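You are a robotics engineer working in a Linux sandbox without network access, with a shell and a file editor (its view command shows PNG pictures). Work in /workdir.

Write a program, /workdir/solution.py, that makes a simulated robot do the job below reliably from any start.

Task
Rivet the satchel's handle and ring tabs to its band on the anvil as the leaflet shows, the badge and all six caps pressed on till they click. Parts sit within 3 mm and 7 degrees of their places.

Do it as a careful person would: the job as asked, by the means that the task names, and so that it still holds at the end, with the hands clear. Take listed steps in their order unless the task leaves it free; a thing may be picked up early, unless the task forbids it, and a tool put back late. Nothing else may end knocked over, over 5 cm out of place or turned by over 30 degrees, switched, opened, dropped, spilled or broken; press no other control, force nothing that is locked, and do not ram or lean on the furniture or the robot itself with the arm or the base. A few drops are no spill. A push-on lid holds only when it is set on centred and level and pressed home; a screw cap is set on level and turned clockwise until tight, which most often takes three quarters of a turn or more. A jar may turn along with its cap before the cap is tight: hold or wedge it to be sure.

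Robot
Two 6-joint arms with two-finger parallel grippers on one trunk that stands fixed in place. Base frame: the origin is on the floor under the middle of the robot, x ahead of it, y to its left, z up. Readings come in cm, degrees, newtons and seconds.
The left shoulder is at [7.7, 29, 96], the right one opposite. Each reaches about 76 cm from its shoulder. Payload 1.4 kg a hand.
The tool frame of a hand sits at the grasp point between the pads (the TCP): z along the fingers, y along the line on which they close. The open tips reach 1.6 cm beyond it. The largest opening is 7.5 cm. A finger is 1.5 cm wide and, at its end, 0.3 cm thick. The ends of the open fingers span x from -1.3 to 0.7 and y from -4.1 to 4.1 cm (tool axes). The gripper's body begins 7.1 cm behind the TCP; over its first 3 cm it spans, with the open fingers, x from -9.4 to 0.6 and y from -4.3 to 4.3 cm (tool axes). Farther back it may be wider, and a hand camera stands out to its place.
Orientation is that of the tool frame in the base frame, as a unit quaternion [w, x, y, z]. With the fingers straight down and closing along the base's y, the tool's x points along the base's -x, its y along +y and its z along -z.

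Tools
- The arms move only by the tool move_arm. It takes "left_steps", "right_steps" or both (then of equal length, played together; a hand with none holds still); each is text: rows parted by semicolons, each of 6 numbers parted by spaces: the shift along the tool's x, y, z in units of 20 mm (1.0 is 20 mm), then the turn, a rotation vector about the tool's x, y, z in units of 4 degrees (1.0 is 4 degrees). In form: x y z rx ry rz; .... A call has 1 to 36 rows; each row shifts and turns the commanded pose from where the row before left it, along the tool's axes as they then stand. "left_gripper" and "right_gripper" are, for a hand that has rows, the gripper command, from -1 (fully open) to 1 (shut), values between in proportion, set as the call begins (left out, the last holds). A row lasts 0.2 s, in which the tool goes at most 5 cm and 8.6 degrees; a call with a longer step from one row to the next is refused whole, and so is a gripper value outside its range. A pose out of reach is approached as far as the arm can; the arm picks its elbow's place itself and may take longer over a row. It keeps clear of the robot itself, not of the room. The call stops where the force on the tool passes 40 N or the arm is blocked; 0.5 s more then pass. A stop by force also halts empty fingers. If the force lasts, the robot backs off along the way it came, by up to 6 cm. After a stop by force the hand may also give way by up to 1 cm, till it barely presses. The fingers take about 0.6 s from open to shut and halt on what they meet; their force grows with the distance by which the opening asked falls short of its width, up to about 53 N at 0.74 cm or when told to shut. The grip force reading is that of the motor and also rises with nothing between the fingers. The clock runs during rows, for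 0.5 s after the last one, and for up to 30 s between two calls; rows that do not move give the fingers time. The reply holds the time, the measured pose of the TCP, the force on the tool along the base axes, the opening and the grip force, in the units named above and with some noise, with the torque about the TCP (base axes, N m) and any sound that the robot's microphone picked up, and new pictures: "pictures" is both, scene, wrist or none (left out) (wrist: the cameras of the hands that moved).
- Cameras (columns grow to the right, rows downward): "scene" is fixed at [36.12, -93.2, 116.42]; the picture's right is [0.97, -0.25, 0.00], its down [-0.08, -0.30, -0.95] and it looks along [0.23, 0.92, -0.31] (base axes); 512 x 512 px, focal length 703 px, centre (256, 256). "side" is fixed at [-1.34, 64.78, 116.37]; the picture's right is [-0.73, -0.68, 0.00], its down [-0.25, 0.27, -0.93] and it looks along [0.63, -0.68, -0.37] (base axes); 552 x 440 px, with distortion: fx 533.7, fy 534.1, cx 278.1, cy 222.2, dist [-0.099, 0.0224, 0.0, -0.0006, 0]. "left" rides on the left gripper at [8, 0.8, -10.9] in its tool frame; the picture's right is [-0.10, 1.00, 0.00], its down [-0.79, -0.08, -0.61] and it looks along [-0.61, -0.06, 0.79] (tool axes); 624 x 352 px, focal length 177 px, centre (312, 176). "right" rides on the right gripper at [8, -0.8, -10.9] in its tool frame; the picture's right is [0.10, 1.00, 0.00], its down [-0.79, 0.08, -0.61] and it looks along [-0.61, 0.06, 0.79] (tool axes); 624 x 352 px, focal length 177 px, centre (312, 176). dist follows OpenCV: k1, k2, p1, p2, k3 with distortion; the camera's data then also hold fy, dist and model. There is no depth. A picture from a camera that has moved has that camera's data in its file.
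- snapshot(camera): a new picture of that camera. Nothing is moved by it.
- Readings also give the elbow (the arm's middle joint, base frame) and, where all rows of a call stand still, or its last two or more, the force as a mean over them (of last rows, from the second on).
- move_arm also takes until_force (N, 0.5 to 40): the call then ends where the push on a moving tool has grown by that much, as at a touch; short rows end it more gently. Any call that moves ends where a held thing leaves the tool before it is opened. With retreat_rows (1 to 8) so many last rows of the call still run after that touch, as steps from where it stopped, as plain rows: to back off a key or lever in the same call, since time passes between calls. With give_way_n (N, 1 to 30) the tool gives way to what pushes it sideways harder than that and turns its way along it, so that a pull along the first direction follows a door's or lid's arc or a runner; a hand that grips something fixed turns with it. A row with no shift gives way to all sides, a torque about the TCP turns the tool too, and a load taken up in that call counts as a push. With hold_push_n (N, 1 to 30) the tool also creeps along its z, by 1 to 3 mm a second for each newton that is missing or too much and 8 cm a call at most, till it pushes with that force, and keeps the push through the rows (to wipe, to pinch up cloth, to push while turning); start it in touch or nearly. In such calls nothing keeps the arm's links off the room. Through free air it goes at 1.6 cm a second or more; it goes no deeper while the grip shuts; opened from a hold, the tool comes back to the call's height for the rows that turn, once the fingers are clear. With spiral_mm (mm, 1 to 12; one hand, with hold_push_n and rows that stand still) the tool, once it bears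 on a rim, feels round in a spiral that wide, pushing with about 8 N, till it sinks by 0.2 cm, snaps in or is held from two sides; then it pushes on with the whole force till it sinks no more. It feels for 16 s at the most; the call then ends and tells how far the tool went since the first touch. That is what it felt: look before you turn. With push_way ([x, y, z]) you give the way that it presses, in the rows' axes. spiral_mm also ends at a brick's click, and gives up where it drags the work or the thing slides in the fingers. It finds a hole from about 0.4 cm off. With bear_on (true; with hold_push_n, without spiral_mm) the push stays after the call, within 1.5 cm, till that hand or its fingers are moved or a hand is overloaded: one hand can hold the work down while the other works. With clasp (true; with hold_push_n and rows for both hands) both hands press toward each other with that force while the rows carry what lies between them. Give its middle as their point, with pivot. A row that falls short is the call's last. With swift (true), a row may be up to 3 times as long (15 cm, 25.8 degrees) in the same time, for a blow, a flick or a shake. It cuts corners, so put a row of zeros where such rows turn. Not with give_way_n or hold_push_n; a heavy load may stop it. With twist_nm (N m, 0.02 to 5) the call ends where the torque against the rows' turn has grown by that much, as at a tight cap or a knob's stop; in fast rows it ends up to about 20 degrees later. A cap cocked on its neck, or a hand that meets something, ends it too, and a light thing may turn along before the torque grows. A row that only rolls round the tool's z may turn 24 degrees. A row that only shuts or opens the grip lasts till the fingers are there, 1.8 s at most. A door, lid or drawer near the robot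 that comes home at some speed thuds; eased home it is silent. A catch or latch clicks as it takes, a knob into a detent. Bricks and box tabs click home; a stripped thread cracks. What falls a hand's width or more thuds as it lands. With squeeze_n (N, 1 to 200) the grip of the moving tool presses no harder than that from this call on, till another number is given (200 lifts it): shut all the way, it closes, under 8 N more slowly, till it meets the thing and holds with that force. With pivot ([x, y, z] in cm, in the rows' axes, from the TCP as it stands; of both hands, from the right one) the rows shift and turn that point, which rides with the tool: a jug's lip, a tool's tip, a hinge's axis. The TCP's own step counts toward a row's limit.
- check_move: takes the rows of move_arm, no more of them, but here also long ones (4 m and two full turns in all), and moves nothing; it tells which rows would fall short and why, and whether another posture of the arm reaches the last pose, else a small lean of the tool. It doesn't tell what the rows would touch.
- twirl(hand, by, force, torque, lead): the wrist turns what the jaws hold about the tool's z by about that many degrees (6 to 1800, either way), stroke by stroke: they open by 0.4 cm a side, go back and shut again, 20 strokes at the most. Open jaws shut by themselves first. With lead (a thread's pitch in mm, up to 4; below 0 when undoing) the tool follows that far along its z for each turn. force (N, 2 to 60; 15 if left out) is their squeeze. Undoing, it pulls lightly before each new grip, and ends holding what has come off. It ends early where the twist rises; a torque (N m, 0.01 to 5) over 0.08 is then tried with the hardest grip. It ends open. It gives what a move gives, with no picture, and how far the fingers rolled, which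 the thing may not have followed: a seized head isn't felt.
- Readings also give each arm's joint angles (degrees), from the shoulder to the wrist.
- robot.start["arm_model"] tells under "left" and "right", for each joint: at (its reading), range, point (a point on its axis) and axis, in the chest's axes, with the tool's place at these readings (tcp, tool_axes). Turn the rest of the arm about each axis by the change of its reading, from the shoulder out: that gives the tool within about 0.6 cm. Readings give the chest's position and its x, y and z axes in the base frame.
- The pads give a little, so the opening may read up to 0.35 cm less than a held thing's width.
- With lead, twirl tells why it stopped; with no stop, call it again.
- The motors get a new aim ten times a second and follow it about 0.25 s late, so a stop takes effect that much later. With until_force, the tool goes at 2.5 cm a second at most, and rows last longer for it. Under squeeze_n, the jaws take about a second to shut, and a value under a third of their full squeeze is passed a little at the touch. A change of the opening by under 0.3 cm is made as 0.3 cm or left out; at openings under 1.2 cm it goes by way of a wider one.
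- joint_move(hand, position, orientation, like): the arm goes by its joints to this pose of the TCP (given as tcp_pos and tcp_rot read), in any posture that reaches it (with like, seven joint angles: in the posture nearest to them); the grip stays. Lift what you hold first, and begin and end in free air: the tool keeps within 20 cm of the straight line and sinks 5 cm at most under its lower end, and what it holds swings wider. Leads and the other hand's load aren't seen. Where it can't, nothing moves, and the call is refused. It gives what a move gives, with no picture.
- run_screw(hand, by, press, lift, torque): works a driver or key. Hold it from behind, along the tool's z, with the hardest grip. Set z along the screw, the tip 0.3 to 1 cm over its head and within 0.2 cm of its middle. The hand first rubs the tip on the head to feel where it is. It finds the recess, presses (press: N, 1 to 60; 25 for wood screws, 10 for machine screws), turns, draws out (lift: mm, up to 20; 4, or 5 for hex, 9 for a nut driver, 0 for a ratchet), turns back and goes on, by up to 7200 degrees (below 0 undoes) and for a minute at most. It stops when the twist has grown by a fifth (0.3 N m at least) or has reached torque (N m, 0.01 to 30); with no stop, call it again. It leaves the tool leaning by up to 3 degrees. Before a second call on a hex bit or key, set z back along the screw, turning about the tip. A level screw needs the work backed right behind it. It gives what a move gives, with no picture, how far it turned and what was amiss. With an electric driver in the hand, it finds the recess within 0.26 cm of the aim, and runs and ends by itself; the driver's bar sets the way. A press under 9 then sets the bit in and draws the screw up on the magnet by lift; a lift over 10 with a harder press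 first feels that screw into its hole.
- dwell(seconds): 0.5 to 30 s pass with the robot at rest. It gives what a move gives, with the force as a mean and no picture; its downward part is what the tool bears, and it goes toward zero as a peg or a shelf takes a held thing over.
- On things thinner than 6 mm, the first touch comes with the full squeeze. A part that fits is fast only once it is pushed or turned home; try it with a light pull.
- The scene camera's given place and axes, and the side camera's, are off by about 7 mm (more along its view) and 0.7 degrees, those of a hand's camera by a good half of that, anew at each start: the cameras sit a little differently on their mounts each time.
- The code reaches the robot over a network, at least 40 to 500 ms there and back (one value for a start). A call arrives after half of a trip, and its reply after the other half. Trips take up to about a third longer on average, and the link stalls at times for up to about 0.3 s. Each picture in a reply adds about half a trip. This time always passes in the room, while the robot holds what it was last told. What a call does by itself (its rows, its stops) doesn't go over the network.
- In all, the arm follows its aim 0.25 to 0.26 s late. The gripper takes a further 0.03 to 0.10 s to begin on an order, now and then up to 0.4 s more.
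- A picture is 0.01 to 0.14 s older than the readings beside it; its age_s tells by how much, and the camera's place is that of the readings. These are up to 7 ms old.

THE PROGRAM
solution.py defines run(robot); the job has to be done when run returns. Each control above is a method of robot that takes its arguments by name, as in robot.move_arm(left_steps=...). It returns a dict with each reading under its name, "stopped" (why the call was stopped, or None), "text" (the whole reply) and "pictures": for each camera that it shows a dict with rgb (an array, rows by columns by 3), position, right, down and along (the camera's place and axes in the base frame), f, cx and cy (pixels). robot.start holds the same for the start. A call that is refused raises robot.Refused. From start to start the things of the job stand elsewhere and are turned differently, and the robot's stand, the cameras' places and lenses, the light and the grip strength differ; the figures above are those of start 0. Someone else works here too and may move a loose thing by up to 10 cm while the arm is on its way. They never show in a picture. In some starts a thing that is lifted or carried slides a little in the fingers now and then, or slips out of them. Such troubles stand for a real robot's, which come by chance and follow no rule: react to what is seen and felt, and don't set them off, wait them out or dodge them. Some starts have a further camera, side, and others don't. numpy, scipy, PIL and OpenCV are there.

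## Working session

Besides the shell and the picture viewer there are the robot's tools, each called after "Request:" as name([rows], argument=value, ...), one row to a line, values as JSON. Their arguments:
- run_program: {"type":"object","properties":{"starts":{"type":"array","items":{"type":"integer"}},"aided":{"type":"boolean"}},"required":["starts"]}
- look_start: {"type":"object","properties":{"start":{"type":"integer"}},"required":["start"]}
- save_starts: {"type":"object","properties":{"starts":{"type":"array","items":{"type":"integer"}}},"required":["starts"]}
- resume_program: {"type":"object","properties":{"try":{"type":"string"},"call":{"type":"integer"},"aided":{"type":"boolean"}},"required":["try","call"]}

Start 0 reads:
time_s: 0.0
left_tcp_pos: [30.53, 13.3, 96.33]
left_tcp_rot: [0.0, 0.002, 1.0, -0.004]
left_ft_force: [0.2, 0.0, 0.9]
left_ft_torque: [0.0, 0.02, -0.02]
left_grip_width: 7.51
left_grasp_force: 0.1
left_joint angles: [29.8, 13.4, 0.0, 93.3, 73.1, 89.6, 29.6]
left_elbow: [13.11, 26.01, 121.69]
right_tcp_pos: [26.02, -46.41, 96.16]
right_tcp_rot: [0.0, 0.001, 1.0, -0.005]
right_ft_force: [0.3, 0.5, -0.8]
right_ft_torque: [-0.02, 0.0, 0.03]
right_grip_width: 7.51
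right_grasp_force: 0.1
right_joint angles: [-33.6, 4.7, 0.0, 103.9, 71.1, 90.5, -33.5]
right_elbow: [9.51, -32.29, 122.3]
chest position: [-0.02, 0.0, 96.01]
chest axes: [[1.0, -0.0004, 0.0], [0.0004, 1.0, 0.0], [0.0, 0.0, 1.0]]
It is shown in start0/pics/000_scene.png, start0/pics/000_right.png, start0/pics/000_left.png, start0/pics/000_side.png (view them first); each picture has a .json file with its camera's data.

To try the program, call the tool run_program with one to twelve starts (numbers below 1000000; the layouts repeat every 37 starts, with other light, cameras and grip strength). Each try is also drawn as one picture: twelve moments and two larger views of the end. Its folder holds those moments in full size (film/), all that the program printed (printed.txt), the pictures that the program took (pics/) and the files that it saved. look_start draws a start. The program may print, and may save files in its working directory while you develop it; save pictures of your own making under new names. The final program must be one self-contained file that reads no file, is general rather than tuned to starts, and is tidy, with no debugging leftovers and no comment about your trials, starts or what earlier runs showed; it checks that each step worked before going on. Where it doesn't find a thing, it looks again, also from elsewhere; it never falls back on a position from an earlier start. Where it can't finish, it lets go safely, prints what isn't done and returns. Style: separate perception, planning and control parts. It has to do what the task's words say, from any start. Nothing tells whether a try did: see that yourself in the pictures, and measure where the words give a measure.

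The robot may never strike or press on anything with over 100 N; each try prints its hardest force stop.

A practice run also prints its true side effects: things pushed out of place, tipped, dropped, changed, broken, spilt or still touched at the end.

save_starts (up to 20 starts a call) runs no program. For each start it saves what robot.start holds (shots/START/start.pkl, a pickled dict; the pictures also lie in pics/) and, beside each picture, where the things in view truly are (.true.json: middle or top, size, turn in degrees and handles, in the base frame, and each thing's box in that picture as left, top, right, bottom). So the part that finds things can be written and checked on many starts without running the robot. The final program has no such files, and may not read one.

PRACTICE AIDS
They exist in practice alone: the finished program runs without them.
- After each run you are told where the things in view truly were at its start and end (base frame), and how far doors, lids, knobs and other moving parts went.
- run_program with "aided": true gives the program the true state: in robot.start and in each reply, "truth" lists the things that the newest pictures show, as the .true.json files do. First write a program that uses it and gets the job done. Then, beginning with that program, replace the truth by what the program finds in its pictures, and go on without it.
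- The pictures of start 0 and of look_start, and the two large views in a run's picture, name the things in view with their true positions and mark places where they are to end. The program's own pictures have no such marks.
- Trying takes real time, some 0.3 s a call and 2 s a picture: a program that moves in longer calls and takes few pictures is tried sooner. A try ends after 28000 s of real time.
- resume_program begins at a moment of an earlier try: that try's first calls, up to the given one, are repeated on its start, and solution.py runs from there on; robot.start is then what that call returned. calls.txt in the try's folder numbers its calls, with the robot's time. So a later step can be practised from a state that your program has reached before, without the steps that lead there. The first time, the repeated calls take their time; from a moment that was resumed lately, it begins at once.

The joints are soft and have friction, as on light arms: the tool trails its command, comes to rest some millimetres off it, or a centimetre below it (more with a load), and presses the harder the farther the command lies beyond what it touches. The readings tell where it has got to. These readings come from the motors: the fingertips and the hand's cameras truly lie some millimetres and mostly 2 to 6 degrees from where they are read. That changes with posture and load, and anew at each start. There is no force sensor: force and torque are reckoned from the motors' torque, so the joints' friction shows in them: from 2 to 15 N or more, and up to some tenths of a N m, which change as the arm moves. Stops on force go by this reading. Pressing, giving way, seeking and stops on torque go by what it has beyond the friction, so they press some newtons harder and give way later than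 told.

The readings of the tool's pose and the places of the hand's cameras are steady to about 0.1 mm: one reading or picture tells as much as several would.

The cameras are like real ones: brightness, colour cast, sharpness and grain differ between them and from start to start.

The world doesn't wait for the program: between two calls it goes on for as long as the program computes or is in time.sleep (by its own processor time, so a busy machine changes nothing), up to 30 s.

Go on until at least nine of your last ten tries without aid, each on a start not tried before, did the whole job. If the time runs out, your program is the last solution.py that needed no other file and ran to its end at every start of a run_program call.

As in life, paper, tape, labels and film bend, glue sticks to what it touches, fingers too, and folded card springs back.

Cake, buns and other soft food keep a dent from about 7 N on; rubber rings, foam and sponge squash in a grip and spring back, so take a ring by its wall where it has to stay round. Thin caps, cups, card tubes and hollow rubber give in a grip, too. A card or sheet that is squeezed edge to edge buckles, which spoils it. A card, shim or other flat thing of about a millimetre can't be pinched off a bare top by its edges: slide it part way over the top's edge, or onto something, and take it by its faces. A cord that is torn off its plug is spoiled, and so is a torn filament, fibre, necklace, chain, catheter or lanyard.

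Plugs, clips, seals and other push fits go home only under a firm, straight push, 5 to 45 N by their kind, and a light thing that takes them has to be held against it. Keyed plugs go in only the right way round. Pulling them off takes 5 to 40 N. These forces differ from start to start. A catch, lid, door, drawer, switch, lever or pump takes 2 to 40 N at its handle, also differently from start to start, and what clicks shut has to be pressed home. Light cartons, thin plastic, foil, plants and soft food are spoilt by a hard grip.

```bash
cd /workdir; ls -laR . | head -50; for f in start0/pics/*.json; do echo $f; cat $f; echo; done; nproc; free -g; python3 -c "import cv2, scipy, numpy; print(cv2.__version__, scipy.__version__, numpy.__version__)"
```

```text
.:
total 16
drwxr-xr-x  4 agent agent 4096 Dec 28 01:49 .
drwxr-xr-x 22 root  root  4096 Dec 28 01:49 ..
drwxr-xr-x  2 agent agent 4096 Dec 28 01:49 pics
drwxr-xr-x  3 agent agent 4096 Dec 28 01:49 start0

./pics:
total 8
drwxr-xr-x 2 agent agent 4096 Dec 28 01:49 .
drwxr-xr-x 4 agent agent 4096 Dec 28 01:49 ..

./start0:
total 12
drwxr-xr-x 3 agent agent 4096 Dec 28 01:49 .
drwxr-xr-x 4 agent agent 4096 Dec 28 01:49 ..
drwxr-xr-x 2 agent agent 4096 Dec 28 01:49 pics

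./start0/pics:
total 1364
drwxr-xr-x 2 agent agent   4096 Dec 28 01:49 .
drwxr-xr-x 3 agent agent   4096 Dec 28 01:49 ..
-rw-r--r-- 1 agent agent    197 Jan  1  1970 000_left.json
-rw-r--r-- 1 agent agent 298502 Jan  1  1970 000_left.png
-rw-r--r-- 1 agent agent    198 Jan  1  1970 000_right.json
-rw-r--r-- 1 agent agent 332079 Jan  1  1970 000_right.png
-rw-r--r-- 1 agent agent    196 Jan  1  1970 000_scene.json
-rw-r--r-- 1 agent agent 383176 Jan  1  1970 000_scene.png
-rw-r--r-- 1 agent agent    271 Jan  1  1970 000_side.json
-rw-r--r-- 1 agent agent 349939 Jan  1  1970 000_side.png
start0/pics/000_left.json
{"position": [22.52, 14.16, 107.21], "right": [0.1004, 0.9949, -0.0085], "down": [0.787, -0.0742, 0.6125], "along": [0.6087, -0.0682, -0.7904], "f": 176.9, "cx": 312.0, "cy": 176.0, "age_s": 0.112}
start0/pics/000_right.json
{"position": [18.02, -47.02, 107.04], "right": [-0.0971, 0.9953, -0.0112], "down": [0.7869, 0.0836, 0.6114], "along": [0.6093, 0.0505, -0.7913], "f": 176.9, "cx": 312.0, "cy": 176.0, "age_s": 0.096}
start0/pics/000_scene.json
{"position": [36.12, -93.2, 116.42], "right": [0.9695, -0.2451, 0.0], "down": [-0.0765, -0.3026, -0.9501], "along": [0.2328, 0.9211, -0.3121], "f": 703.4, "cx": 256.0, "cy": 256.0, "age_s": 0.111}
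start0/pics/000_side.json
{"position": [-1.34, 64.78, 116.37], "right": [-0.7297, -0.6837, 0.0], "down": [-0.2549, 0.272, -0.9279], "along": [0.6345, -0.6771, -0.3727], "f": 533.7, "cx": 278.1, "cy": 222.2, "fy": 534.1, "dist": [-0.099, 0.0224, 0.0, -0.0006, 0], "model": "radial", "age_s": 0.096}
2
               total        used        free      shared  buff/cache   available
Mem:               3           0           3           0           0           3
Swap:              0           0           0
4.12.0 1.16.1 2.3.5
```

View /workdir/start0/pics/000_scene.png

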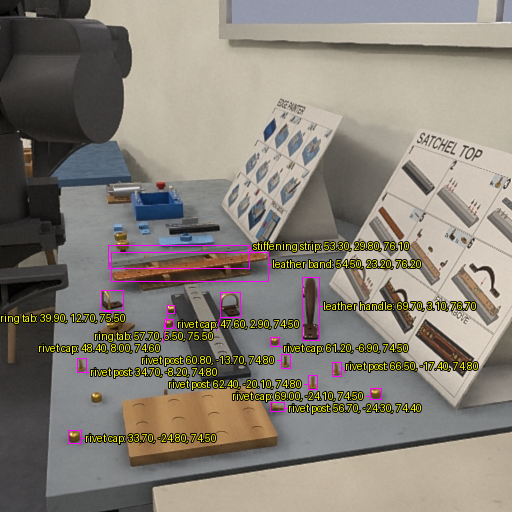

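View /workdir/start0/pics/000_right.png

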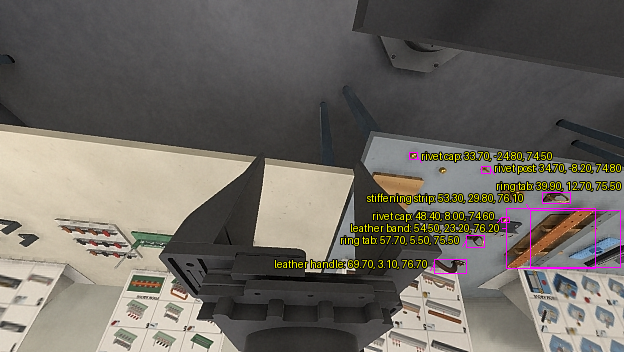

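View /workdir/start0/pics/000_left.png

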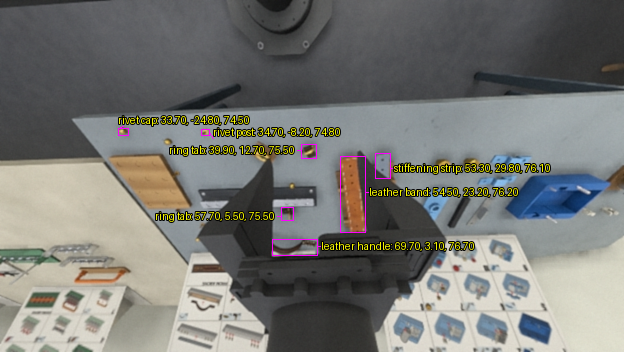

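View /workdir/start0/pics/000_side.png

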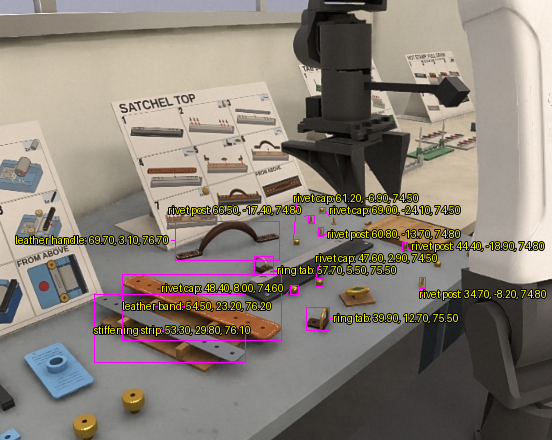

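Request:
save_starts(starts=[0,1,2,3,4,5,6,7,8,9,10,11,12,13,14,15,16,17,18,19])

```text
shots/0: start.pkl, pics/000_scene.true.json, pics/000_right.true.json, pics/000_left.true.json, pics/000_side.true.json
shots/1: start.pkl, pics/000_scene.true.json, pics/000_right.true.json, pics/000_left.true.json, pics/000_side.true.json
shots/2: start.pkl, pics/000_scene.true.json, pics/000_right.true.json, pics/000_left.true.json, pics/000_side.true.json
shots/3: start.pkl, pics/000_scene.true.json, pics/000_right.true.json, pics/000_left.true.json, pics/000_side.true.json
shots/4: start.pkl, pics/000_scene.true.json, pics/000_right.true.json, pics/000_left.true.json, pics/000_side.true.json
shots/5: start.pkl, pics/000_scene.true.json, pics/000_right.true.json, pics/000_left.true.json, pics/000_side.true.json
shots/6: start.pkl, pics/000_scene.true.json, pics/000_right.true.json, pics/000_left.true.json, pics/000_side.true.json
shots/7: start.pkl, pics/000_scene.true.json, pics/000_right.true.json, pics/000_left.true.json, pics/000_side.true.json
shots/8: start.pkl, pics/000_scene.true.json, pics/000_right.true.json, pics/000_left.true.json, pics/000_side.true.json
shots/9: start.pkl, pics/000_scene.true.json, pics/000_right.true.json, pics/000_left.true.json, pics/000_side.true.json
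shots/10: start.pkl, pics/000_scene.true.json, pics/000_right.true.json, pics/000_left.true.json, pics/000_side.true.json
shots/11: start.pkl, pics/000_scene.true.json, pics/000_right.true.json, pics/000_left.true.json, pics/000_side.true.json
shots/12: start.pkl, pics/000_scene.true.json, pics/000_right.true.json, pics/000_left.true.json, pics/000_side.true.json
shots/13: start.pkl, pics/000_scene.true.json, pics/000_right.true.json, pics/000_left.true.json, pics/000_side.true.json
shots/14: start.pkl, pics/000_scene.true.json, pics/000_right.true.json, pics/000_left.true.json, pics/000_side.true.json
shots/15: start.pkl, pics/000_scene.true.json, pics/000_right.true.json, pics/000_left.true.json, pics/000_side.true.json
shots/16: start.pkl, pics/000_scene.true.json, pics/000_right.true.json, pics/000_left.true.json, pics/000_side.true.json
shots/17: start.pkl, pics/000_scene.true.json, pics/000_right.true.json, pics/000_left.true.json, pics/000_side.true.json
shots/18: start.pkl, pics/000_scene.true.json, pics/000_right.true.json, pics/000_left.true.json, pics/000_side.true.json
shots/19: start.pkl, pics/000_scene.true.json, pics/000_right.true.json, pics/000_left.true.json, pics/000_side.true.json
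```

```bash
cd /workdir; ls -R shots/0; cat shots/0/pics/000_scene.true.json; echo; python3 -c "
import pickle
s=pickle.load(open('shots/0/start.pkl','rb'))
for k,v in s.items():
    if k=='pictures':
        for c,p in v.items(): print(c,{a:(b.shape if hasattr(b,'shape') and a=='rgb' else b) for a,b in p.items()})
    else: print(k,':',v)
"; pip list 2>/dev/null
```

```text
shots/0:
pics
start.pkl

shots/0/pics:
000_left.json
000_left.png
000_left.true.json
000_right.json
000_right.png
000_right.true.json
000_scene.json
000_scene.png
000_scene.true.json
000_side.json
000_side.png
000_side.true.json
{"time_s": 0.0, "things": [{"name": "stiffening strip", "centre": [53.3, 29.8, 76.1], "size": [26.8, 2.8, 0.2], "yaw": 10.0, "tilt": 0, "foot_top_z": [76.0, 76.1], "box": [108, 245, 249, 268]}, {"name": "leather band", "centre": [54.5, 23.2, 76.2], "size": [28.4, 4.0, 0.3], "yaw": 10.0, "tilt": 0, "foot_top_z": [76.0, 76.3], "box": [111, 252, 268, 281]}, {"name": "rivet post", "centre": [62.4, -20.1, 74.8], "size": [1.1, 1.1, 1.6], "yaw": 134.0, "tilt": 0, "foot_top_z": [74.0, 75.6], "box": [308, 375, 317, 389]}, {"name": "rivet post", "centre": [44.4, -18.9, 74.8], "size": [1.1, 1.1, 1.6], "yaw": -88.0, "tilt": 0, "foot_top_z": [74.0, 75.6]}, {"name": "rivet post", "centre": [56.7, -24.3, 74.4], "size": [1.1, 1.1, 1.6], "yaw": -106.0, "tilt": 105, "foot_top_z": [73.4, 75.3], "box": [270, 402, 284, 411]}, {"name": "rivet post", "centre": [60.8, -13.7, 74.8], "size": [1.1, 1.1, 1.6], "yaw": -179.0, "tilt": 0, "foot_top_z": [74.0, 75.6], "box": [281, 354, 290, 368]}, {"name": "rivet post", "centre": [34.7, -8.2, 74.8], "size": [1.1, 1.1, 1.6], "yaw": 99.0, "tilt": 0, "foot_top_z": [74.0, 75.6], "box": [77, 358, 86, 372]}, {"name": "rivet post", "centre": [66.5, -17.4, 74.8],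 "size": [1.1, 1.1, 1.6], "yaw": -147.0, "tilt": 0, "foot_top_z": [74.0, 75.6], "box": [332, 362, 341, 376]}, {"name": "leather handle", "centre": [69.7, 3.1, 76.7], "size": [21.2, 2.4, 5.6], "yaw": 72.0, "tilt": 0, "foot_top_z": [73.9, 79.5], "box": [302, 277, 319, 340]}, {"name": "ring tab", "centre": [39.9, 12.7, 75.5], "size": [2.9, 3.1, 3.0], "yaw": -160.0, "tilt": 0, "foot_top_z": [74.0, 77.0], "box": [101, 290, 123, 310]}, {"name": "ring tab", "centre": [57.7, 5.5, 75.5], "size": [2.9, 3.1, 3.0], "yaw": 96.0, "tilt": 0, "foot_top_z": [74.0, 77.0], "box": [220, 292, 240, 317]}, {"name": "rivet cap", "centre": [69.0, -24.1, 74.5], "size": [1.2, 1.2, 1.0], "yaw": -178.0, "tilt": 0, "foot_top_z": [74.0, 75.0], "box": [370, 388, 381, 399]}, {"name": "rivet cap", "centre": [48.4, 8.0, 74.6], "size": [1.2, 1.2, 1.0], "yaw": -87.0, "tilt": 90, "foot_top_z": [73.7, 75.5], "box": [167, 305, 174, 313]}, {"name": "rivet cap", "centre": [33.7, -24.8, 74.5], "size": [1.2, 1.2, 1.0], "yaw": -141.0, "tilt": 0, "foot_top_z": [74.0, 75.0], "box": [68, 430, 81, 443]}, {"name": "rivet cap", "centre": [47.6, 2.9, 74.5], "size": [1.2, 1.2, 1.0], "yaw": 72.0, "tilt": 0, "foot_top_z": [74.0, 75.0], "box": [164, 319, 173, 328]}, {"name": "rivet cap", "centre": [61.2, -6.9, 74.5], "size": [1.2, 1.2, 1.0], "yaw": -24.0, "tilt": 0, "foot_top_z": [74.0, 75.0], "box": [270, 337, 279, 346]}]}
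stopped : None
text : time_s: 0.0
left_tcp_pos: [30.53, 13.3, 96.33]
left_tcp_rot: [0.0, 0.002, 1.0, -0.004]
left_ft_force: [0.2, 0.0, 0.9]
left_ft_torque: [0.0, 0.02, -0.02]
left_grip_width: 7.51
left_grasp_force: 0.1
left_joint angles: [29.8, 13.4, 0.0, 93.3, 73.1, 89.6, 29.6]
left_elbow: [13.11, 26.01, 121.69]
right_tcp_pos: [26.02, -46.41, 96.16]
right_tcp_rot: [0.0, 0.001, 1.0, -0.005]
right_ft_force: [0.3, 0.5, -0.8]
right_ft_torque: [-0.02, 0.0, 0.03]
right_grip_width: 7.51
right_grasp_force: 0.1
right_joint angles: [-33.6, 4.7, 0.0, 103.9, 71.1, 90.5, -33.5]
right_elbow: [9.51, -32.29, 122.3]
chest position: [-0.02, 0.0, 96.01]
chest axes: [[1.0, -0.0004, 0.0], [0.0004, 1.0, 0.0], [0.0, 0.0, 1.0]]
time_s : 0.0
left_tcp_pos : [30.53, 13.3, 96.33]
left_tcp_rot : [0.0, 0.002, 1.0, -0.004]
left_ft_force : [0.2, 0.0, 0.9]
left_ft_torque : [0.0, 0.02, -0.02]
left_grip_width : 7.51
left_grasp_force : 0.1
left_joint angles : [29.8, 13.4, 0.0, 93.3, 73.1, 89.6, 29.6]
left_elbow : [13.11, 26.01, 121.69]
right_tcp_pos : [26.02, -46.41, 96.16]
right_tcp_rot : [0.0, 0.001, 1.0, -0.005]
right_ft_force : [0.3, 0.5, -0.8]
right_ft_torque : [-0.02, 0.0, 0.03]
right_grip_width : 7.51
right_grasp_force : 0.1
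right_joint angles : [-33.6, 4.7, 0.0, 103.9, 71.1, 90.5, -33.5]
right_elbow : [9.51, -32.29, 122.3]
chest position : [-0.02, 0.0, 96.01]
chest axes : [[1.0, -0.0004, 0.0], [0.0004, 1.0, 0.0], [0.0, 0.0, 1.0]]
scene {'position': array([ 36.12, -93.2 , 116.42]), 'right': array([ 0.9695, -0.2451,  0.    ]), 'down': array([-0.0765, -0.3026, -0.9501]), 'along': array([ 0.2328,  0.9211, -0.3121]), 'f': 703.4, 'cx': 256.0, 'cy': 256.0, 'age_s': 0.111, 'rgb': (512, 512, 3)}
right {'position': array([ 18.02, -47.02, 107.04]), 'right': array([-0.0971,  0.9953, -0.0112]), 'down': array([0.7869, 0.0836, 0.6114]), 'along': array([ 0.6093,  0.0505, -0.7913]), 'f': 176.9, 'cx': 312.0, 'cy': 176.0, 'age_s': 0.096, 'rgb': (352, 624, 3)}
left {'position': array([ 22.52,  14.16, 107.21]), 'right': array([ 0.1004,  0.9949, -0.0085]), 'down': array([ 0.787 , -0.0742,  0.6125]), 'along': array([ 0.6087, -0.0682, -0.7904]), 'f': 176.9, 'cx': 312.0, 'cy': 176.0, 'age_s': 0.112, 'rgb': (352, 624, 3)}
side {'position': array([ -1.34,  64.78, 116.37]), 'right': array([-0.7297, -0.6837,  0.    ]), 'down': array([-0.2549,  0.272 , -0.9279]), 'along': array([ 0.6345, -0.6771, -0.3727]), 'f': 533.7, 'cx': 278.1, 'cy': 222.2, 'fy': 534.1, 'dist': array([-0.099 ,  0.0224,  0.    , -0.0006,  0.    ]), 'model': 'radial', 'age_s': 0.096, 'rgb': (440, 552, 3)}
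arm_model : {'left': {'at': [29.8, 13.43, 0.0, 93.34, 73.06, 89.6, 29.59], 'range': [[-148.0, 173.0], [-88.0, 118.0], [0.0, 0.0], [2.0, 175.0], [-88.0, 88.0], [2.0, 178.0], [-118.0, 118.0]], 'point': [[6.0, 30.0, -4.09], [7.73, 29.0, 0.0], [7.73, 29.0, 0.0], [13.06, 25.96, 25.68], [34.92, 13.44, 24.36], [38.36, 11.47, 16.97], [34.93, 13.4, 13.43]], 'axis': [[0.0, 0.0, -1.0], [0.4969, 0.8678, 0.0], [0.0, 0.0, 0.0], [0.4969, 0.8678, 0.0], [0.4969, 0.8678, 0.0], [0.8678, -0.4969, 0.0031], [0.0008, 0.0076, 1.0]], 'slides': [False, False, False, False, False, False, False], 'tcp': [30.52, 13.32, 0.33], 'tool_axes': [[-1.0, 0.0036, 0.0007], [0.0036, 1.0, -0.0076], [-0.0008, -0.0076, -1.0]]}, 'right': {'at': [-33.58, 4.69, 0.0, 103.88, 71.12, 90.5, -33.5], 'range': [[-148.0, 173.0], [-88.0, 118.0], [0.0, 0.0], [2.0, 175.0], [-88.0, 88.0], [2.0, 178.0], [-118.0, 118.0]], 'point': [[6.0, -30.0, -4.09], [7.67, -31.1, 0.0], [7.67, -31.1, 0.0], [9.47, -32.3, 26.31], [30.41, -46.2, 24.19], [33.73, -48.41, 16.82], [30.44, -46.26, 13.26]], 'axis': [[0.0, 0.0, 1.0], [0.553, 0.8332, 0.0], [0.0, 0.0, 0.0], [0.553, 0.8332, 0.0], [0.553, 0.8332, 0.0], [-0.8331, 0.553, -0.0052], [-0.0004, -0.0101, -0.9999]], 'slides': [False, False, False, False, False, False, False], 'tcp': [26.03, -46.39, 0.17], 'tool_axes': [[-1.0, 0.0013, 0.0004], [0.0013, 0.9999, -0.0101], [-0.0004, -0.0101, -0.9999]]}}
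```

Request:
save_starts(starts=[20,21,22,23,24,25,26,27,28,29,30,31,32,33,34,35,36])

```text
shots/20: start.pkl, pics/000_scene.true.json, pics/000_right.true.json, pics/000_left.true.json, pics/000_side.true.json
shots/21: start.pkl, pics/000_scene.true.json, pics/000_right.true.json, pics/000_left.true.json, pics/000_side.true.json
shots/22: start.pkl, pics/000_scene.true.json, pics/000_right.true.json, pics/000_left.true.json, pics/000_side.true.json
shots/23: start.pkl, pics/000_scene.true.json, pics/000_right.true.json, pics/000_left.true.json, pics/000_side.true.json
shots/24: start.pkl, pics/000_scene.true.json, pics/000_right.true.json, pics/000_left.true.json, pics/000_side.true.json
shots/25: start.pkl, pics/000_scene.true.json, pics/000_right.true.json, pics/000_left.true.json, pics/000_side.true.json
shots/26: start.pkl, pics/000_scene.true.json, pics/000_right.true.json, pics/000_left.true.json, pics/000_side.true.json
shots/27: start.pkl, pics/000_scene.true.json, pics/000_right.true.json, pics/000_left.true.json, pics/000_side.true.json
shots/28: start.pkl, pics/000_scene.true.json, pics/000_right.true.json, pics/000_left.true.json, pics/000_side.true.json
shots/29: start.pkl, pics/000_scene.true.json, pics/000_right.true.json, pics/000_left.true.json, pics/000_side.true.json
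shots/30: start.pkl, pics/000_scene.true.json, pics/000_right.true.json, pics/000_left.true.json, pics/000_side.true.json
shots/31: start.pkl, pics/000_scene.true.json, pics/000_right.true.json, pics/000_left.true.json, pics/000_side.true.json
shots/32: start.pkl, pics/000_scene.true.json, pics/000_right.true.json, pics/000_left.true.json, pics/000_side.true.json
shots/33: start.pkl, pics/000_scene.true.json, pics/000_right.true.json, pics/000_left.true.json, pics/000_side.true.json
shots/34: start.pkl, pics/000_scene.true.json, pics/000_right.true.json, pics/000_left.true.json, pics/000_side.true.json
shots/35: start.pkl, pics/000_scene.true.json, pics/000_right.true.json, pics/000_left.true.json, pics/000_side.true.json
shots/36: start.pkl, pics/000_scene.true.json, pics/000_right.true.json, pics/000_left.true.json, pics/000_side.true.json
```

```bash
cd /workdir; mkdir -p tmp; python3 -c "
from PIL import Image
im=Image.open('shots/0/pics/000_scene.png'); im.crop((0,100,512,512)).resize((1536,1236),Image.LANCZOS).save('tmp/a.png')
im=Image.open('shots/0/pics/000_side.png'); im.crop((60,80,460,400)).resize((1600,1280),Image.LANCZOS).save('tmp/b.png')
"; which gcc g++ cc clang; python3 -m pip list 2>/dev/null; python3 -c "
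import pkgutil; print([m.name for m in pkgutil.iter_modules() if 'site-packages' in str(m.module_finder) or 'dist-packages' in str(m.module_finder)])"; python3 --version; lscpu | head -30
```

```text
['OpenGL', 'PIL', 'absl', 'etils', 'fsspec', 'glfw', 'importlib_resources', 'mujoco', 'numpy', 'scipy', 'typing_extensions', 'zipp']
Python 3.13.15which: no gcc in (/usr/local/sbin:/usr/local/bin:/usr/sbin:/usr/bin:/sbin:/bin)
which: no g++ in (/usr/local/sbin:/usr/local/bin:/usr/sbin:/usr/bin:/sbin:/bin)
which: no cc in (/usr/local/sbin:/usr/local/bin:/usr/sbin:/usr/bin:/sbin:/bin)
which: no clang in (/usr/local/sbin:/usr/local/bin:/usr/sbin:/usr/bin:/sbin:/bin)
bash: lscpu: command not found
```

View /workdir/tmp/a.png

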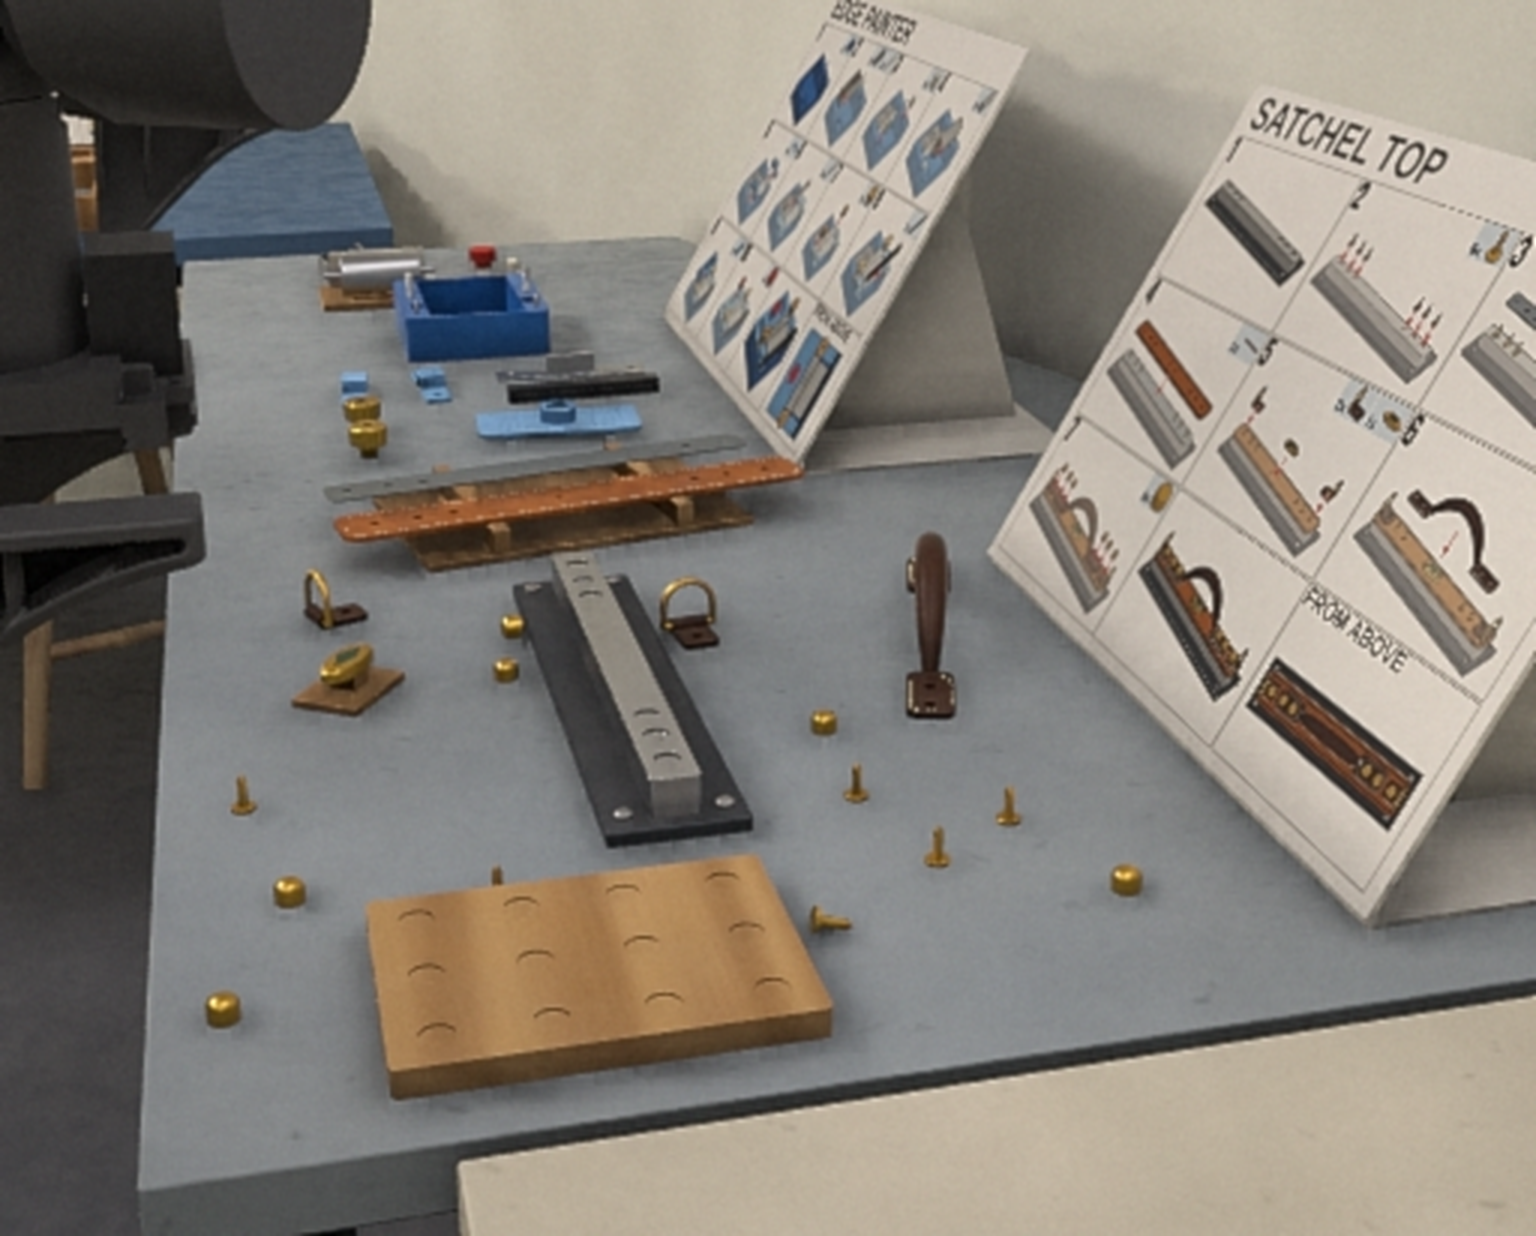

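View /workdir/tmp/b.png

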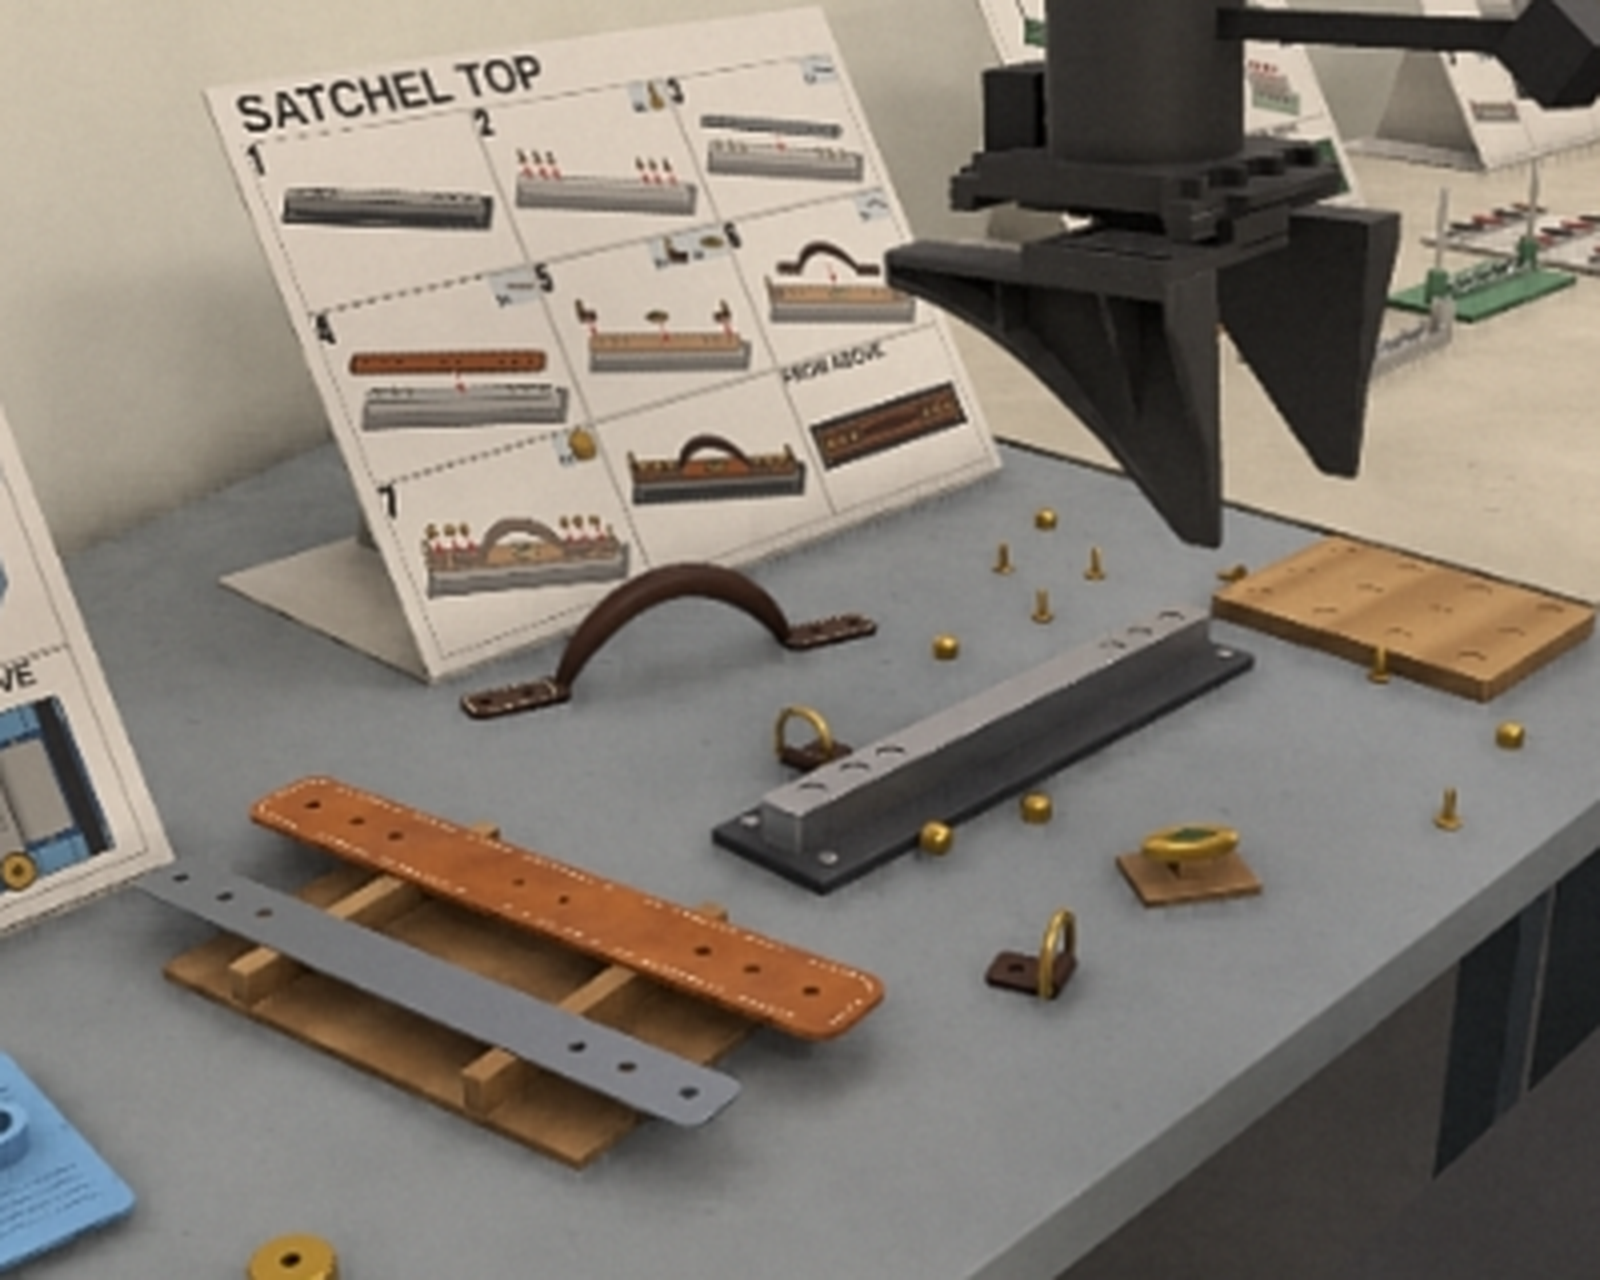

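```bash
cd /workdir; cat > tmp/lay.py <<'E'
import json,glob,pickle
for s in range(37):
    th={}
    for f in glob.glob(f'shots/{s}/pics/*.true.json'):
        for t in json.load(open(f))['things']:
            th[(t['name'],tuple(t['centre']))]=t
    st=pickle.load(open(f'shots/{s}/start.pkl','rb'))
    print('==',s,list(st['pictures']), 'L',st['left_tcp_pos'],'R',st['right_tcp_pos'],'chest',st['chest position'], 'scene',st['pictures']['scene']['position'],st['pictures']['scene']['f'], st['pictures']['left']['f'],st['pictures']['left']['rgb'].shape)
    by={}
    for (n,c),t in th.items(): by.setdefault(n,[]).append(t)
    for n,l in sorted(by.items()):
        print('  ',n,l[0]['size'],' '.join(f"({t['centre'][0]:.0f},{t['centre'][1]:.0f},{t['centre'][2]:.1f} y{t['yaw']:.0f}{' T%d'%t['tilt'] if t['tilt'] else ''})" for t in l))
E
python3 tmp/lay.py > tmp/lay.txt; head -100 tmp/lay.txt
```

```text
== 0 ['scene', 'right', 'left', 'side'] L [30.53, 13.3, 96.33] R [26.02, -46.41, 96.16] chest [-0.02, 0.0, 96.01] scene [ 36.12 -93.2  116.42] 703.4 176.9 (352, 624, 3)
   leather band [28.4, 4.0, 0.3] (54,23,76.2 y10)
   leather handle [21.2, 2.4, 5.6] (70,3,76.7 y72)
   ring tab [2.9, 3.1, 3.0] (40,13,75.5 y-160) (58,6,75.5 y96)
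   rivet cap [1.2, 1.2, 1.0] (69,-24,74.5 y-178) (48,8,74.6 y-87 T90) (34,-25,74.5 y-141) (48,3,74.5 y72) (61,-7,74.5 y-24)
   rivet post [1.1, 1.1, 1.6] (62,-20,74.8 y134) (44,-19,74.8 y-88) (57,-24,74.4 y-106 T105) (61,-14,74.8 y-179) (35,-8,74.8 y99) (66,-17,74.8 y-147)
   stiffening strip [26.8, 2.8, 0.2] (53,30,76.1 y10)
== 1 ['scene', 'right', 'left', 'side'] L [34.52, 26.62, 99.23] R [29.54, -40.93, 96.06] chest [0.01, -0.0, 96.0] scene [ 84.79 -49.95 151.58] 614.7 176.9 (352, 624, 3)
   leather band [28.4, 4.0, 0.3] (38,33,76.2 y-16)
   leather handle [21.2, 2.4, 5.6] (54,6,76.7 y-79)
   ring tab [2.9, 3.1, 3.0] (28,15,75.5 y175) (37,18,75.5 y-143)
   rivet cap [1.2, 1.2, 1.0] (56,-14,74.5 y-126) (25,2,74.5 y-20) (26,-19,74.5 y176) (36,-4,74.6 y-112 T90) (50,-13,74.5 y94)
   rivet post [1.1, 1.1, 1.6] (29,-4,74.8 y-11) (57,-8,74.8 y-157) (41,-0,75.6 y157) (30,-8,74.8 y174) (42,-18,76.0 y-40) (33,-22,74.8 y103)
   stiffening strip [26.8, 2.8, 0.2] (40,39,76.1 y-16)
== 2 ['scene', 'right', 'left', 'side'] L [32.21, 23.15, 99.01] R [26.52, -6.47, 99.92] chest [0.0, -0.0, 95.99] scene [ 21.9  -56.   142.18] 526.6 176.9 (352, 624, 3)
   leather band [28.4, 4.0, 0.3] (51,27,76.2 y-11)
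   leather handle [21.2, 2.4, 5.6] (60,9,76.7 y99)
   ring tab [2.9, 3.1, 3.0] (44,45,75.5 y173) (30,2,75.5 y-156)
   rivet cap [1.2, 1.2, 1.0] (64,-15,74.5 y33) (39,16,74.5 y86) (39,-4,74.5 y-141) (29,-19,74.5 y-139) (53,16,74.5 y25)
   rivet post [1.1, 1.1, 1.6] (28,-23,74.8 y49) (39,9,74.8 y150) (58,-6,74.8 y-100) (36,-7,74.4 y-166 T106) (37,12,74.8 y11) (56,-12,74.8 y-6)
   stiffening strip [26.8, 2.8, 0.2] (52,34,76.1 y-11)
== 3 ['scene', 'right', 'left', 'side'] L [32.17, 22.85, 99.54] R [31.98, -9.34, 96.25] chest [-0.03, 0.01, 96.01] scene [ -6.21 100.96 150.89] 689.3 176.9 (352, 624, 3)
   leather band [28.4, 4.0, 0.3] (48,31,76.2 y-6)
   leather handle [21.2, 2.4, 5.6] (64,-5,76.7 y89)
   ring tab [2.9, 3.1, 3.0] (28,-10,75.5 y38) (43,20,75.5 y164)
   rivet cap [1.2, 1.2, 1.0] (56,7,74.5 y13) (35,-4,74.5 y111) (45,-2,75.3 y-74) (59,10,74.5 y-16) (30,-17,74.5 y115)
   rivet post [1.1, 1.1, 1.6] (35,5,74.8 y-50) (53,-18,74.8 y135) (46,-14,76.0 y-56) (32,19,74.8 y95) (41,2,74.8 y20) (41,-1,74.8 y-60)
   stiffening strip [26.8, 2.8, 0.2] (48,38,76.1 y-6)
== 4 ['scene', 'right', 'left', 'side'] L [31.31, 11.32, 96.33] R [23.91, -48.7, 98.16] chest [-0.0, 0.0, 96.0] scene [ 25.36 -65.45 159.45] 671.1 176.9 (352, 624, 3)
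   leather band [28.4, 4.0, 0.3] (46,18,76.2 y-12)
   leather handle [21.2, 2.4, 5.6] (60,-13,76.7 y90)
   ring tab [2.9, 3.1, 3.0] (30,-32,75.5 y86) (36,8,75.5 y-14)
   rivet cap [1.2, 1.2, 1.0] (40,-22,74.5 y-1) (54,-14,74.5 y-117) (34,-14,74.5 y100) (53,-23,74.5 y-72) (38,-17,74.5 y142)
   rivet post [1.1, 1.1, 1.6] (32,-9,74.8 y42) (54,-29,74.8 y164) (58,-29,74.8 y136) (44,-27,76.0 y90 T10) (29,-23,74.8 y-14) (51,-27,74.8 y11)
   stiffening strip [26.8, 2.8, 0.2] (48,25,76.1 y-12)
== 5 ['scene', 'right', 'left', 'side'] L [35.2, 17.69, 96.28] R [30.32, -13.82, 96.3] chest [-0.01, -0.01, 96.0] scene [ 19.27 -77.61 113.54] 531.8 176.9 (352, 624, 3)
   leather band [28.4, 4.0, 0.3] (57,24,76.2 y-20)
   leather handle [21.2, 2.4, 5.6] (71,5,76.7 y102)
   ring tab [2.9, 3.1, 3.0] (43,7,75.5 y167) (63,0,75.5 y175)
   rivet cap [1.2, 1.2, 1.0] (41,-3,74.5 y-161) (41,-10,74.5 y-24) (65,-6,74.5 y-150) (68,-20,74.5 y-91) (50,-6,74.5 y154)
   rivet post [1.1, 1.1, 1.6] (46,-28,74.8 y73) (48,-9,74.8 y-14) (57,-28,74.8 y173) (38,8,74.8 y-122) (40,-21,74.8 y-47) (48,6,74.8 y75)
   stiffening strip [26.8, 2.8, 0.2] (60,30,76.1 y-20)
== 6 ['scene', 'right', 'left', 'side'] L [32.96, 21.86, 100.45] R [29.51, -40.58, 95.96] chest [-0.02, -0.01, 96.0] scene [ -3.28 -38.55 168.57] 690.9 176.9 (352, 624, 3)
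   leather band [28.4, 4.0, 0.3] (40,38,76.2 y-11)
   leather handle [21.2, 2.4, 5.6] (57,13,76.7 y58)
   ring tab [2.9, 3.1, 3.0] (35,24,75.5 y-113) (36,7,75.5 y-45)
   rivet cap [1.2, 1.2, 1.0] (58,-9,74.5 y-159) (53,-7,74.5 y83) (57,-13,74.5 y72) (27,-0,74.5 y-142) (46,10,74.5 y-75)
   rivet post [1.1, 1.1, 1.6] (28,-13,74.8 y103) (46,-9,74.8 y-104) (29,6,74.8 y82) (47,18,74.8 y155) (41,22,75.6 y112) (26,-18,74.8 y-17)
   stiffening strip [26.8, 2.8, 0.2] (41,44,76.1 y-11)
== 7 ['scene', 'right', 'left', 'side'] L [34.58, 19.1, 96.31] R [31.5, -10.91, 96.28] chest [0.0, 0.01, 96.01] scene [ 36.6  152.86 173.65] 703.4 176.9 (352, 624, 3)
   leather band [28.4, 4.0, 0.3] (46,33,76.2 y12)
   leather handle [21.2, 2.4, 5.6] (64,0,76.7 y94)
   ring tab [2.9, 3.1, 3.0] (58,16,75.5 y52) (36,23,75.5 y-38)
   rivet cap [1.2, 1.2, 1.0] (68,-18,74.5 y-59) (51,-20,75.7 y27) (35,-0,74.5 y-149) (41,0,74.5 y137) (45,16,74.5 y-36) (59,-21,74.5 y-113)
   rivet post [1.1, 1.1, 1.6] (37,10,74.8 y62) (57,-6,74.4 y-132 T105) (40,-3,74.8 y109) (37,-12,74.8 y33) (45,-0,74.8 y-57)
   stiffening strip [26.8, 2.8, 0.2] (44,39,76.1 y12)
== 8 ['scene', 'right', 'left', 'side'] L [31.39, 23.73, 96.31] R [29.56, -40.39, 96.0] chest [-0.02, 0.01, 95.99] scene [ 32.23 -55.65 162.15] 638.3 176.9 (352, 624, 3)
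   leather band [28.4, 4.0, 0.3] (43,36,76.2 y18)
   leather handle [21.2, 2.4, 5.6] (53,-2,76.7 y-74)
   ring tab [2.9, 3.1, 3.0] (32,18,75.5 y-43) (32,26,75.5 y101)
   rivet cap [1.2, 1.2, 1.0] (54,-15,74.5 y-5) (45,20,75.3 y-103) (47,6,74.5 y103 T180) (54,13,74.5 y153) (26,9,74.5 y-162)
   rivet post [1.1, 1.1, 1.6] (26,23,74.8 y-76) (25,18,74.8 y177) (40,3,75.6 y4) (29,3,74.8 y132) (33,-18,74.8 y112) (41,-2,74.8 y-51)
   stiffening strip [26.8, 2.8, 0.2] (41,42,76.1 y18)
== 9 ['scene', 'right', 'left', 'side'] L [31.77, 23.3, 96.26] R [29.55, -40.79, 96.06] chest [0.0, -0.01, 96.02] scene [ 33.64 -60.51 158.4 ] 571.3 176.9 (352, 624, 3)
   leather band [28.4, 4.0, 0.3] (42,34,76.2 y7)
   leather handle [21.2, 2.4, 5.6] (56,14,76.7 y-89)
   ring tab [2.9, 3.1, 3.0] (64,21,75.5 y132) (59,-2,75.5 y-59)
   rivet cap [1.2, 1.2, 1.0] (61,2,74.5 y-132) (41,17,74.5 y-15) (54,-6,74.5 y3) (52,16,74.5 y-40) (32,12,74.5 y161)
   rivet post [1.1, 1.1, 1.6] (43,2,74.8 y-130) (42,-4,74.8 y162) (34,2,74.8 y122) (45,-5,75.6 y-173) (31,-16,74.8 y-118) (54,-14,74.8 y-57)
   stiffening strip [26.8, 2.8, 0.2] (41,40,76.1 y7)
== 10 ['scene', 'right', 'left', 'side'] L [27.16, 1.72, 99.31] R [31.24, -24.01, 96.33] chest [0.02, 0.0, 95.99] scene [ 90.81 -36.76 147.38] 524.8 176.9 (352, 624, 3)
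   leather band [28.4, 4.0, 0.3] (40,16,76.2 y-3)
   leather handle [21.2, 2.4, 5.6] (57,-2,76.7 y110)
   ring tab [2.9, 3.1, 3.0] (33,-7,75.5 y-130) (34,1,75.5 y100)
   rivet cap [1.2, 1.2, 1.0] (51,-22,74.5 y145) (27,-31,74.5 y170) (48,-15,74.5 y-99) (36,-30,75.7 y61) (52,-18,74.5 y-156)
   rivet post [1.1, 1.1, 1.6] (40,-3,75.6 y70) (57,-15,74.8 y-167) (25,-28,74.8 y135) (49,-5,74.8 y176) (56,-24,74.8 y57) (27,-35,74.8 y146)
   stiffening strip [26.8, 2.8, 0.2] (41,23,76.1 y-3)
== 11 ['scene', 'right', 'left', 'side'] L [30.67, 13.01, 98.93] R [30.48, -13.32, 96.29] chest [0.01, 0.0, 95.99] scene [ 17.89  90.51 174.09] 703.4 176.9 (352, 624, 3)
   leather band [28.4, 4.0, 0.3] (43,28,76.2 y6)
   leather handle [21.2, 2.4, 5.6] (58,0,76.7 y-90)
   ring tab [2.9, 3.1, 3.0] (65,-6,75.5 y126) (69,8,75.5 y149)
   rivet cap [1.2, 1.2, 1.0] (35,3,74.5 y72) (54,-23,74.5 y-163) (32,-25,74.5 y-167) (62,-0,74.5 y-15) (33,-12,74.5 y166)
   rivet post [1.1, 1.1, 1.6] (37,6,74.8 y-105) (38,-10,74.8 y56) (58,-26,74.8 y53) (28,-25,74.8 y-166) (28,3,74.8 y-18) (52,-11,74.8 y-171)
   stiffening strip [26.8, 2.8, 0.2] (42,35,76.1 y6)
== 12 ['scene', 'right', 'left', 'side'] L [34.05, 26.44, 96.29] R [28.74, -41.94, 95.96] chest [0.01, -0.01, 96.0] scene [ 71.44 -48.62 166.42] 612.4 176.9 (352, 624, 3)
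   leather band [28.4, 4.0, 0.3] (48,32,76.2 y-13)
   leather handle [21.2, 2.4, 5.6] (54,12,76.7 y-97)
   ring tab [2.9, 3.1, 3.0] (37,13,75.5 y-92) (30,-15,75.5 y151)
   rivet cap [1.2, 1.2, 1.0] (40,9,74.5 y8) (36,3,74.5 y50) (56,-10,74.5 y22) (46,3,75.3 y-31) (40,-23,74.5 y124)
   rivet post [1.1, 1.1, 1.6] (64,2,74.8 y60) (34,-1,74.8 y38) (46,-3,75.6 y20) (36,-6,74.8 y-28) (34,-22,74.8 y-119) (41,-1,74.8 y-16)
   stiffening strip [26.8, 2.8, 0.2] (49,39,76.1 y-13)
== 13 ['scene', 'right', 'left', 'side'] L [30.71, 12.93, 96.31] R [31.17, -11.68, 96.27] chest [-0.0, -0.01, 96.01] scene [ 90.18  -1.94 157.46] 549.3 176.9 (352, 624, 3)
   leather band [28.4, 4.0, 0.3] (34,29,76.2 y-24)
   leather handle [21.2, 2.4, 5.6] (51,8,76.7 y93)
   ring tab [2.9, 3.1, 3.0] (62,5,75.5 y71) (27,10,75.5 y-90)
   rivet cap [1.2, 1.2, 1.0] (27,-6,74.5 y-160) (30,-4,74.5 y5) (45,-8,75.3 y-18) (52,-20,74.5 y123) (58,-4,74.5 y-129)
   rivet post [1.1, 1.1, 1.6] (31,-20,74.8 y62) (40,2,75.6 y171) (39,-13,74.8 y-10) (38,-10,74.8 y71) (31,-10,74.8 y14) (55,-17,74.8 y-93)
   stiffening strip [26.8, 2.8, 0.2] (37,35,76.1 y-24)
== 14 ['scene', 'right', 'left', 'side'] L [35.16, 17.91, 96.29] R [27.44, -44.16, 100.12] chest [0.01, 0.0, 96.01] scene [ 23.56 136.11 189.45] 703.4 176.9 (352, 624, 3)
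   leather band [28.4, 4.0, 0.3] (49,32,76.2 y-14)
```

```bash
cd /workdir; python3 -c "
from PIL import Image
for k in range(4):
    W=Image.new('RGB',(512*3,512*3))
    for i in range(9):
        im=Image.open(f'shots/{k*9+i+1}/pics/000_scene.png'); im.thumbnail((512,512)); W.paste(im,(512*(i%3),512*(i//3)))
    W.save(f'tmp/m{k}.png')
"
```

```text
(no output)
```

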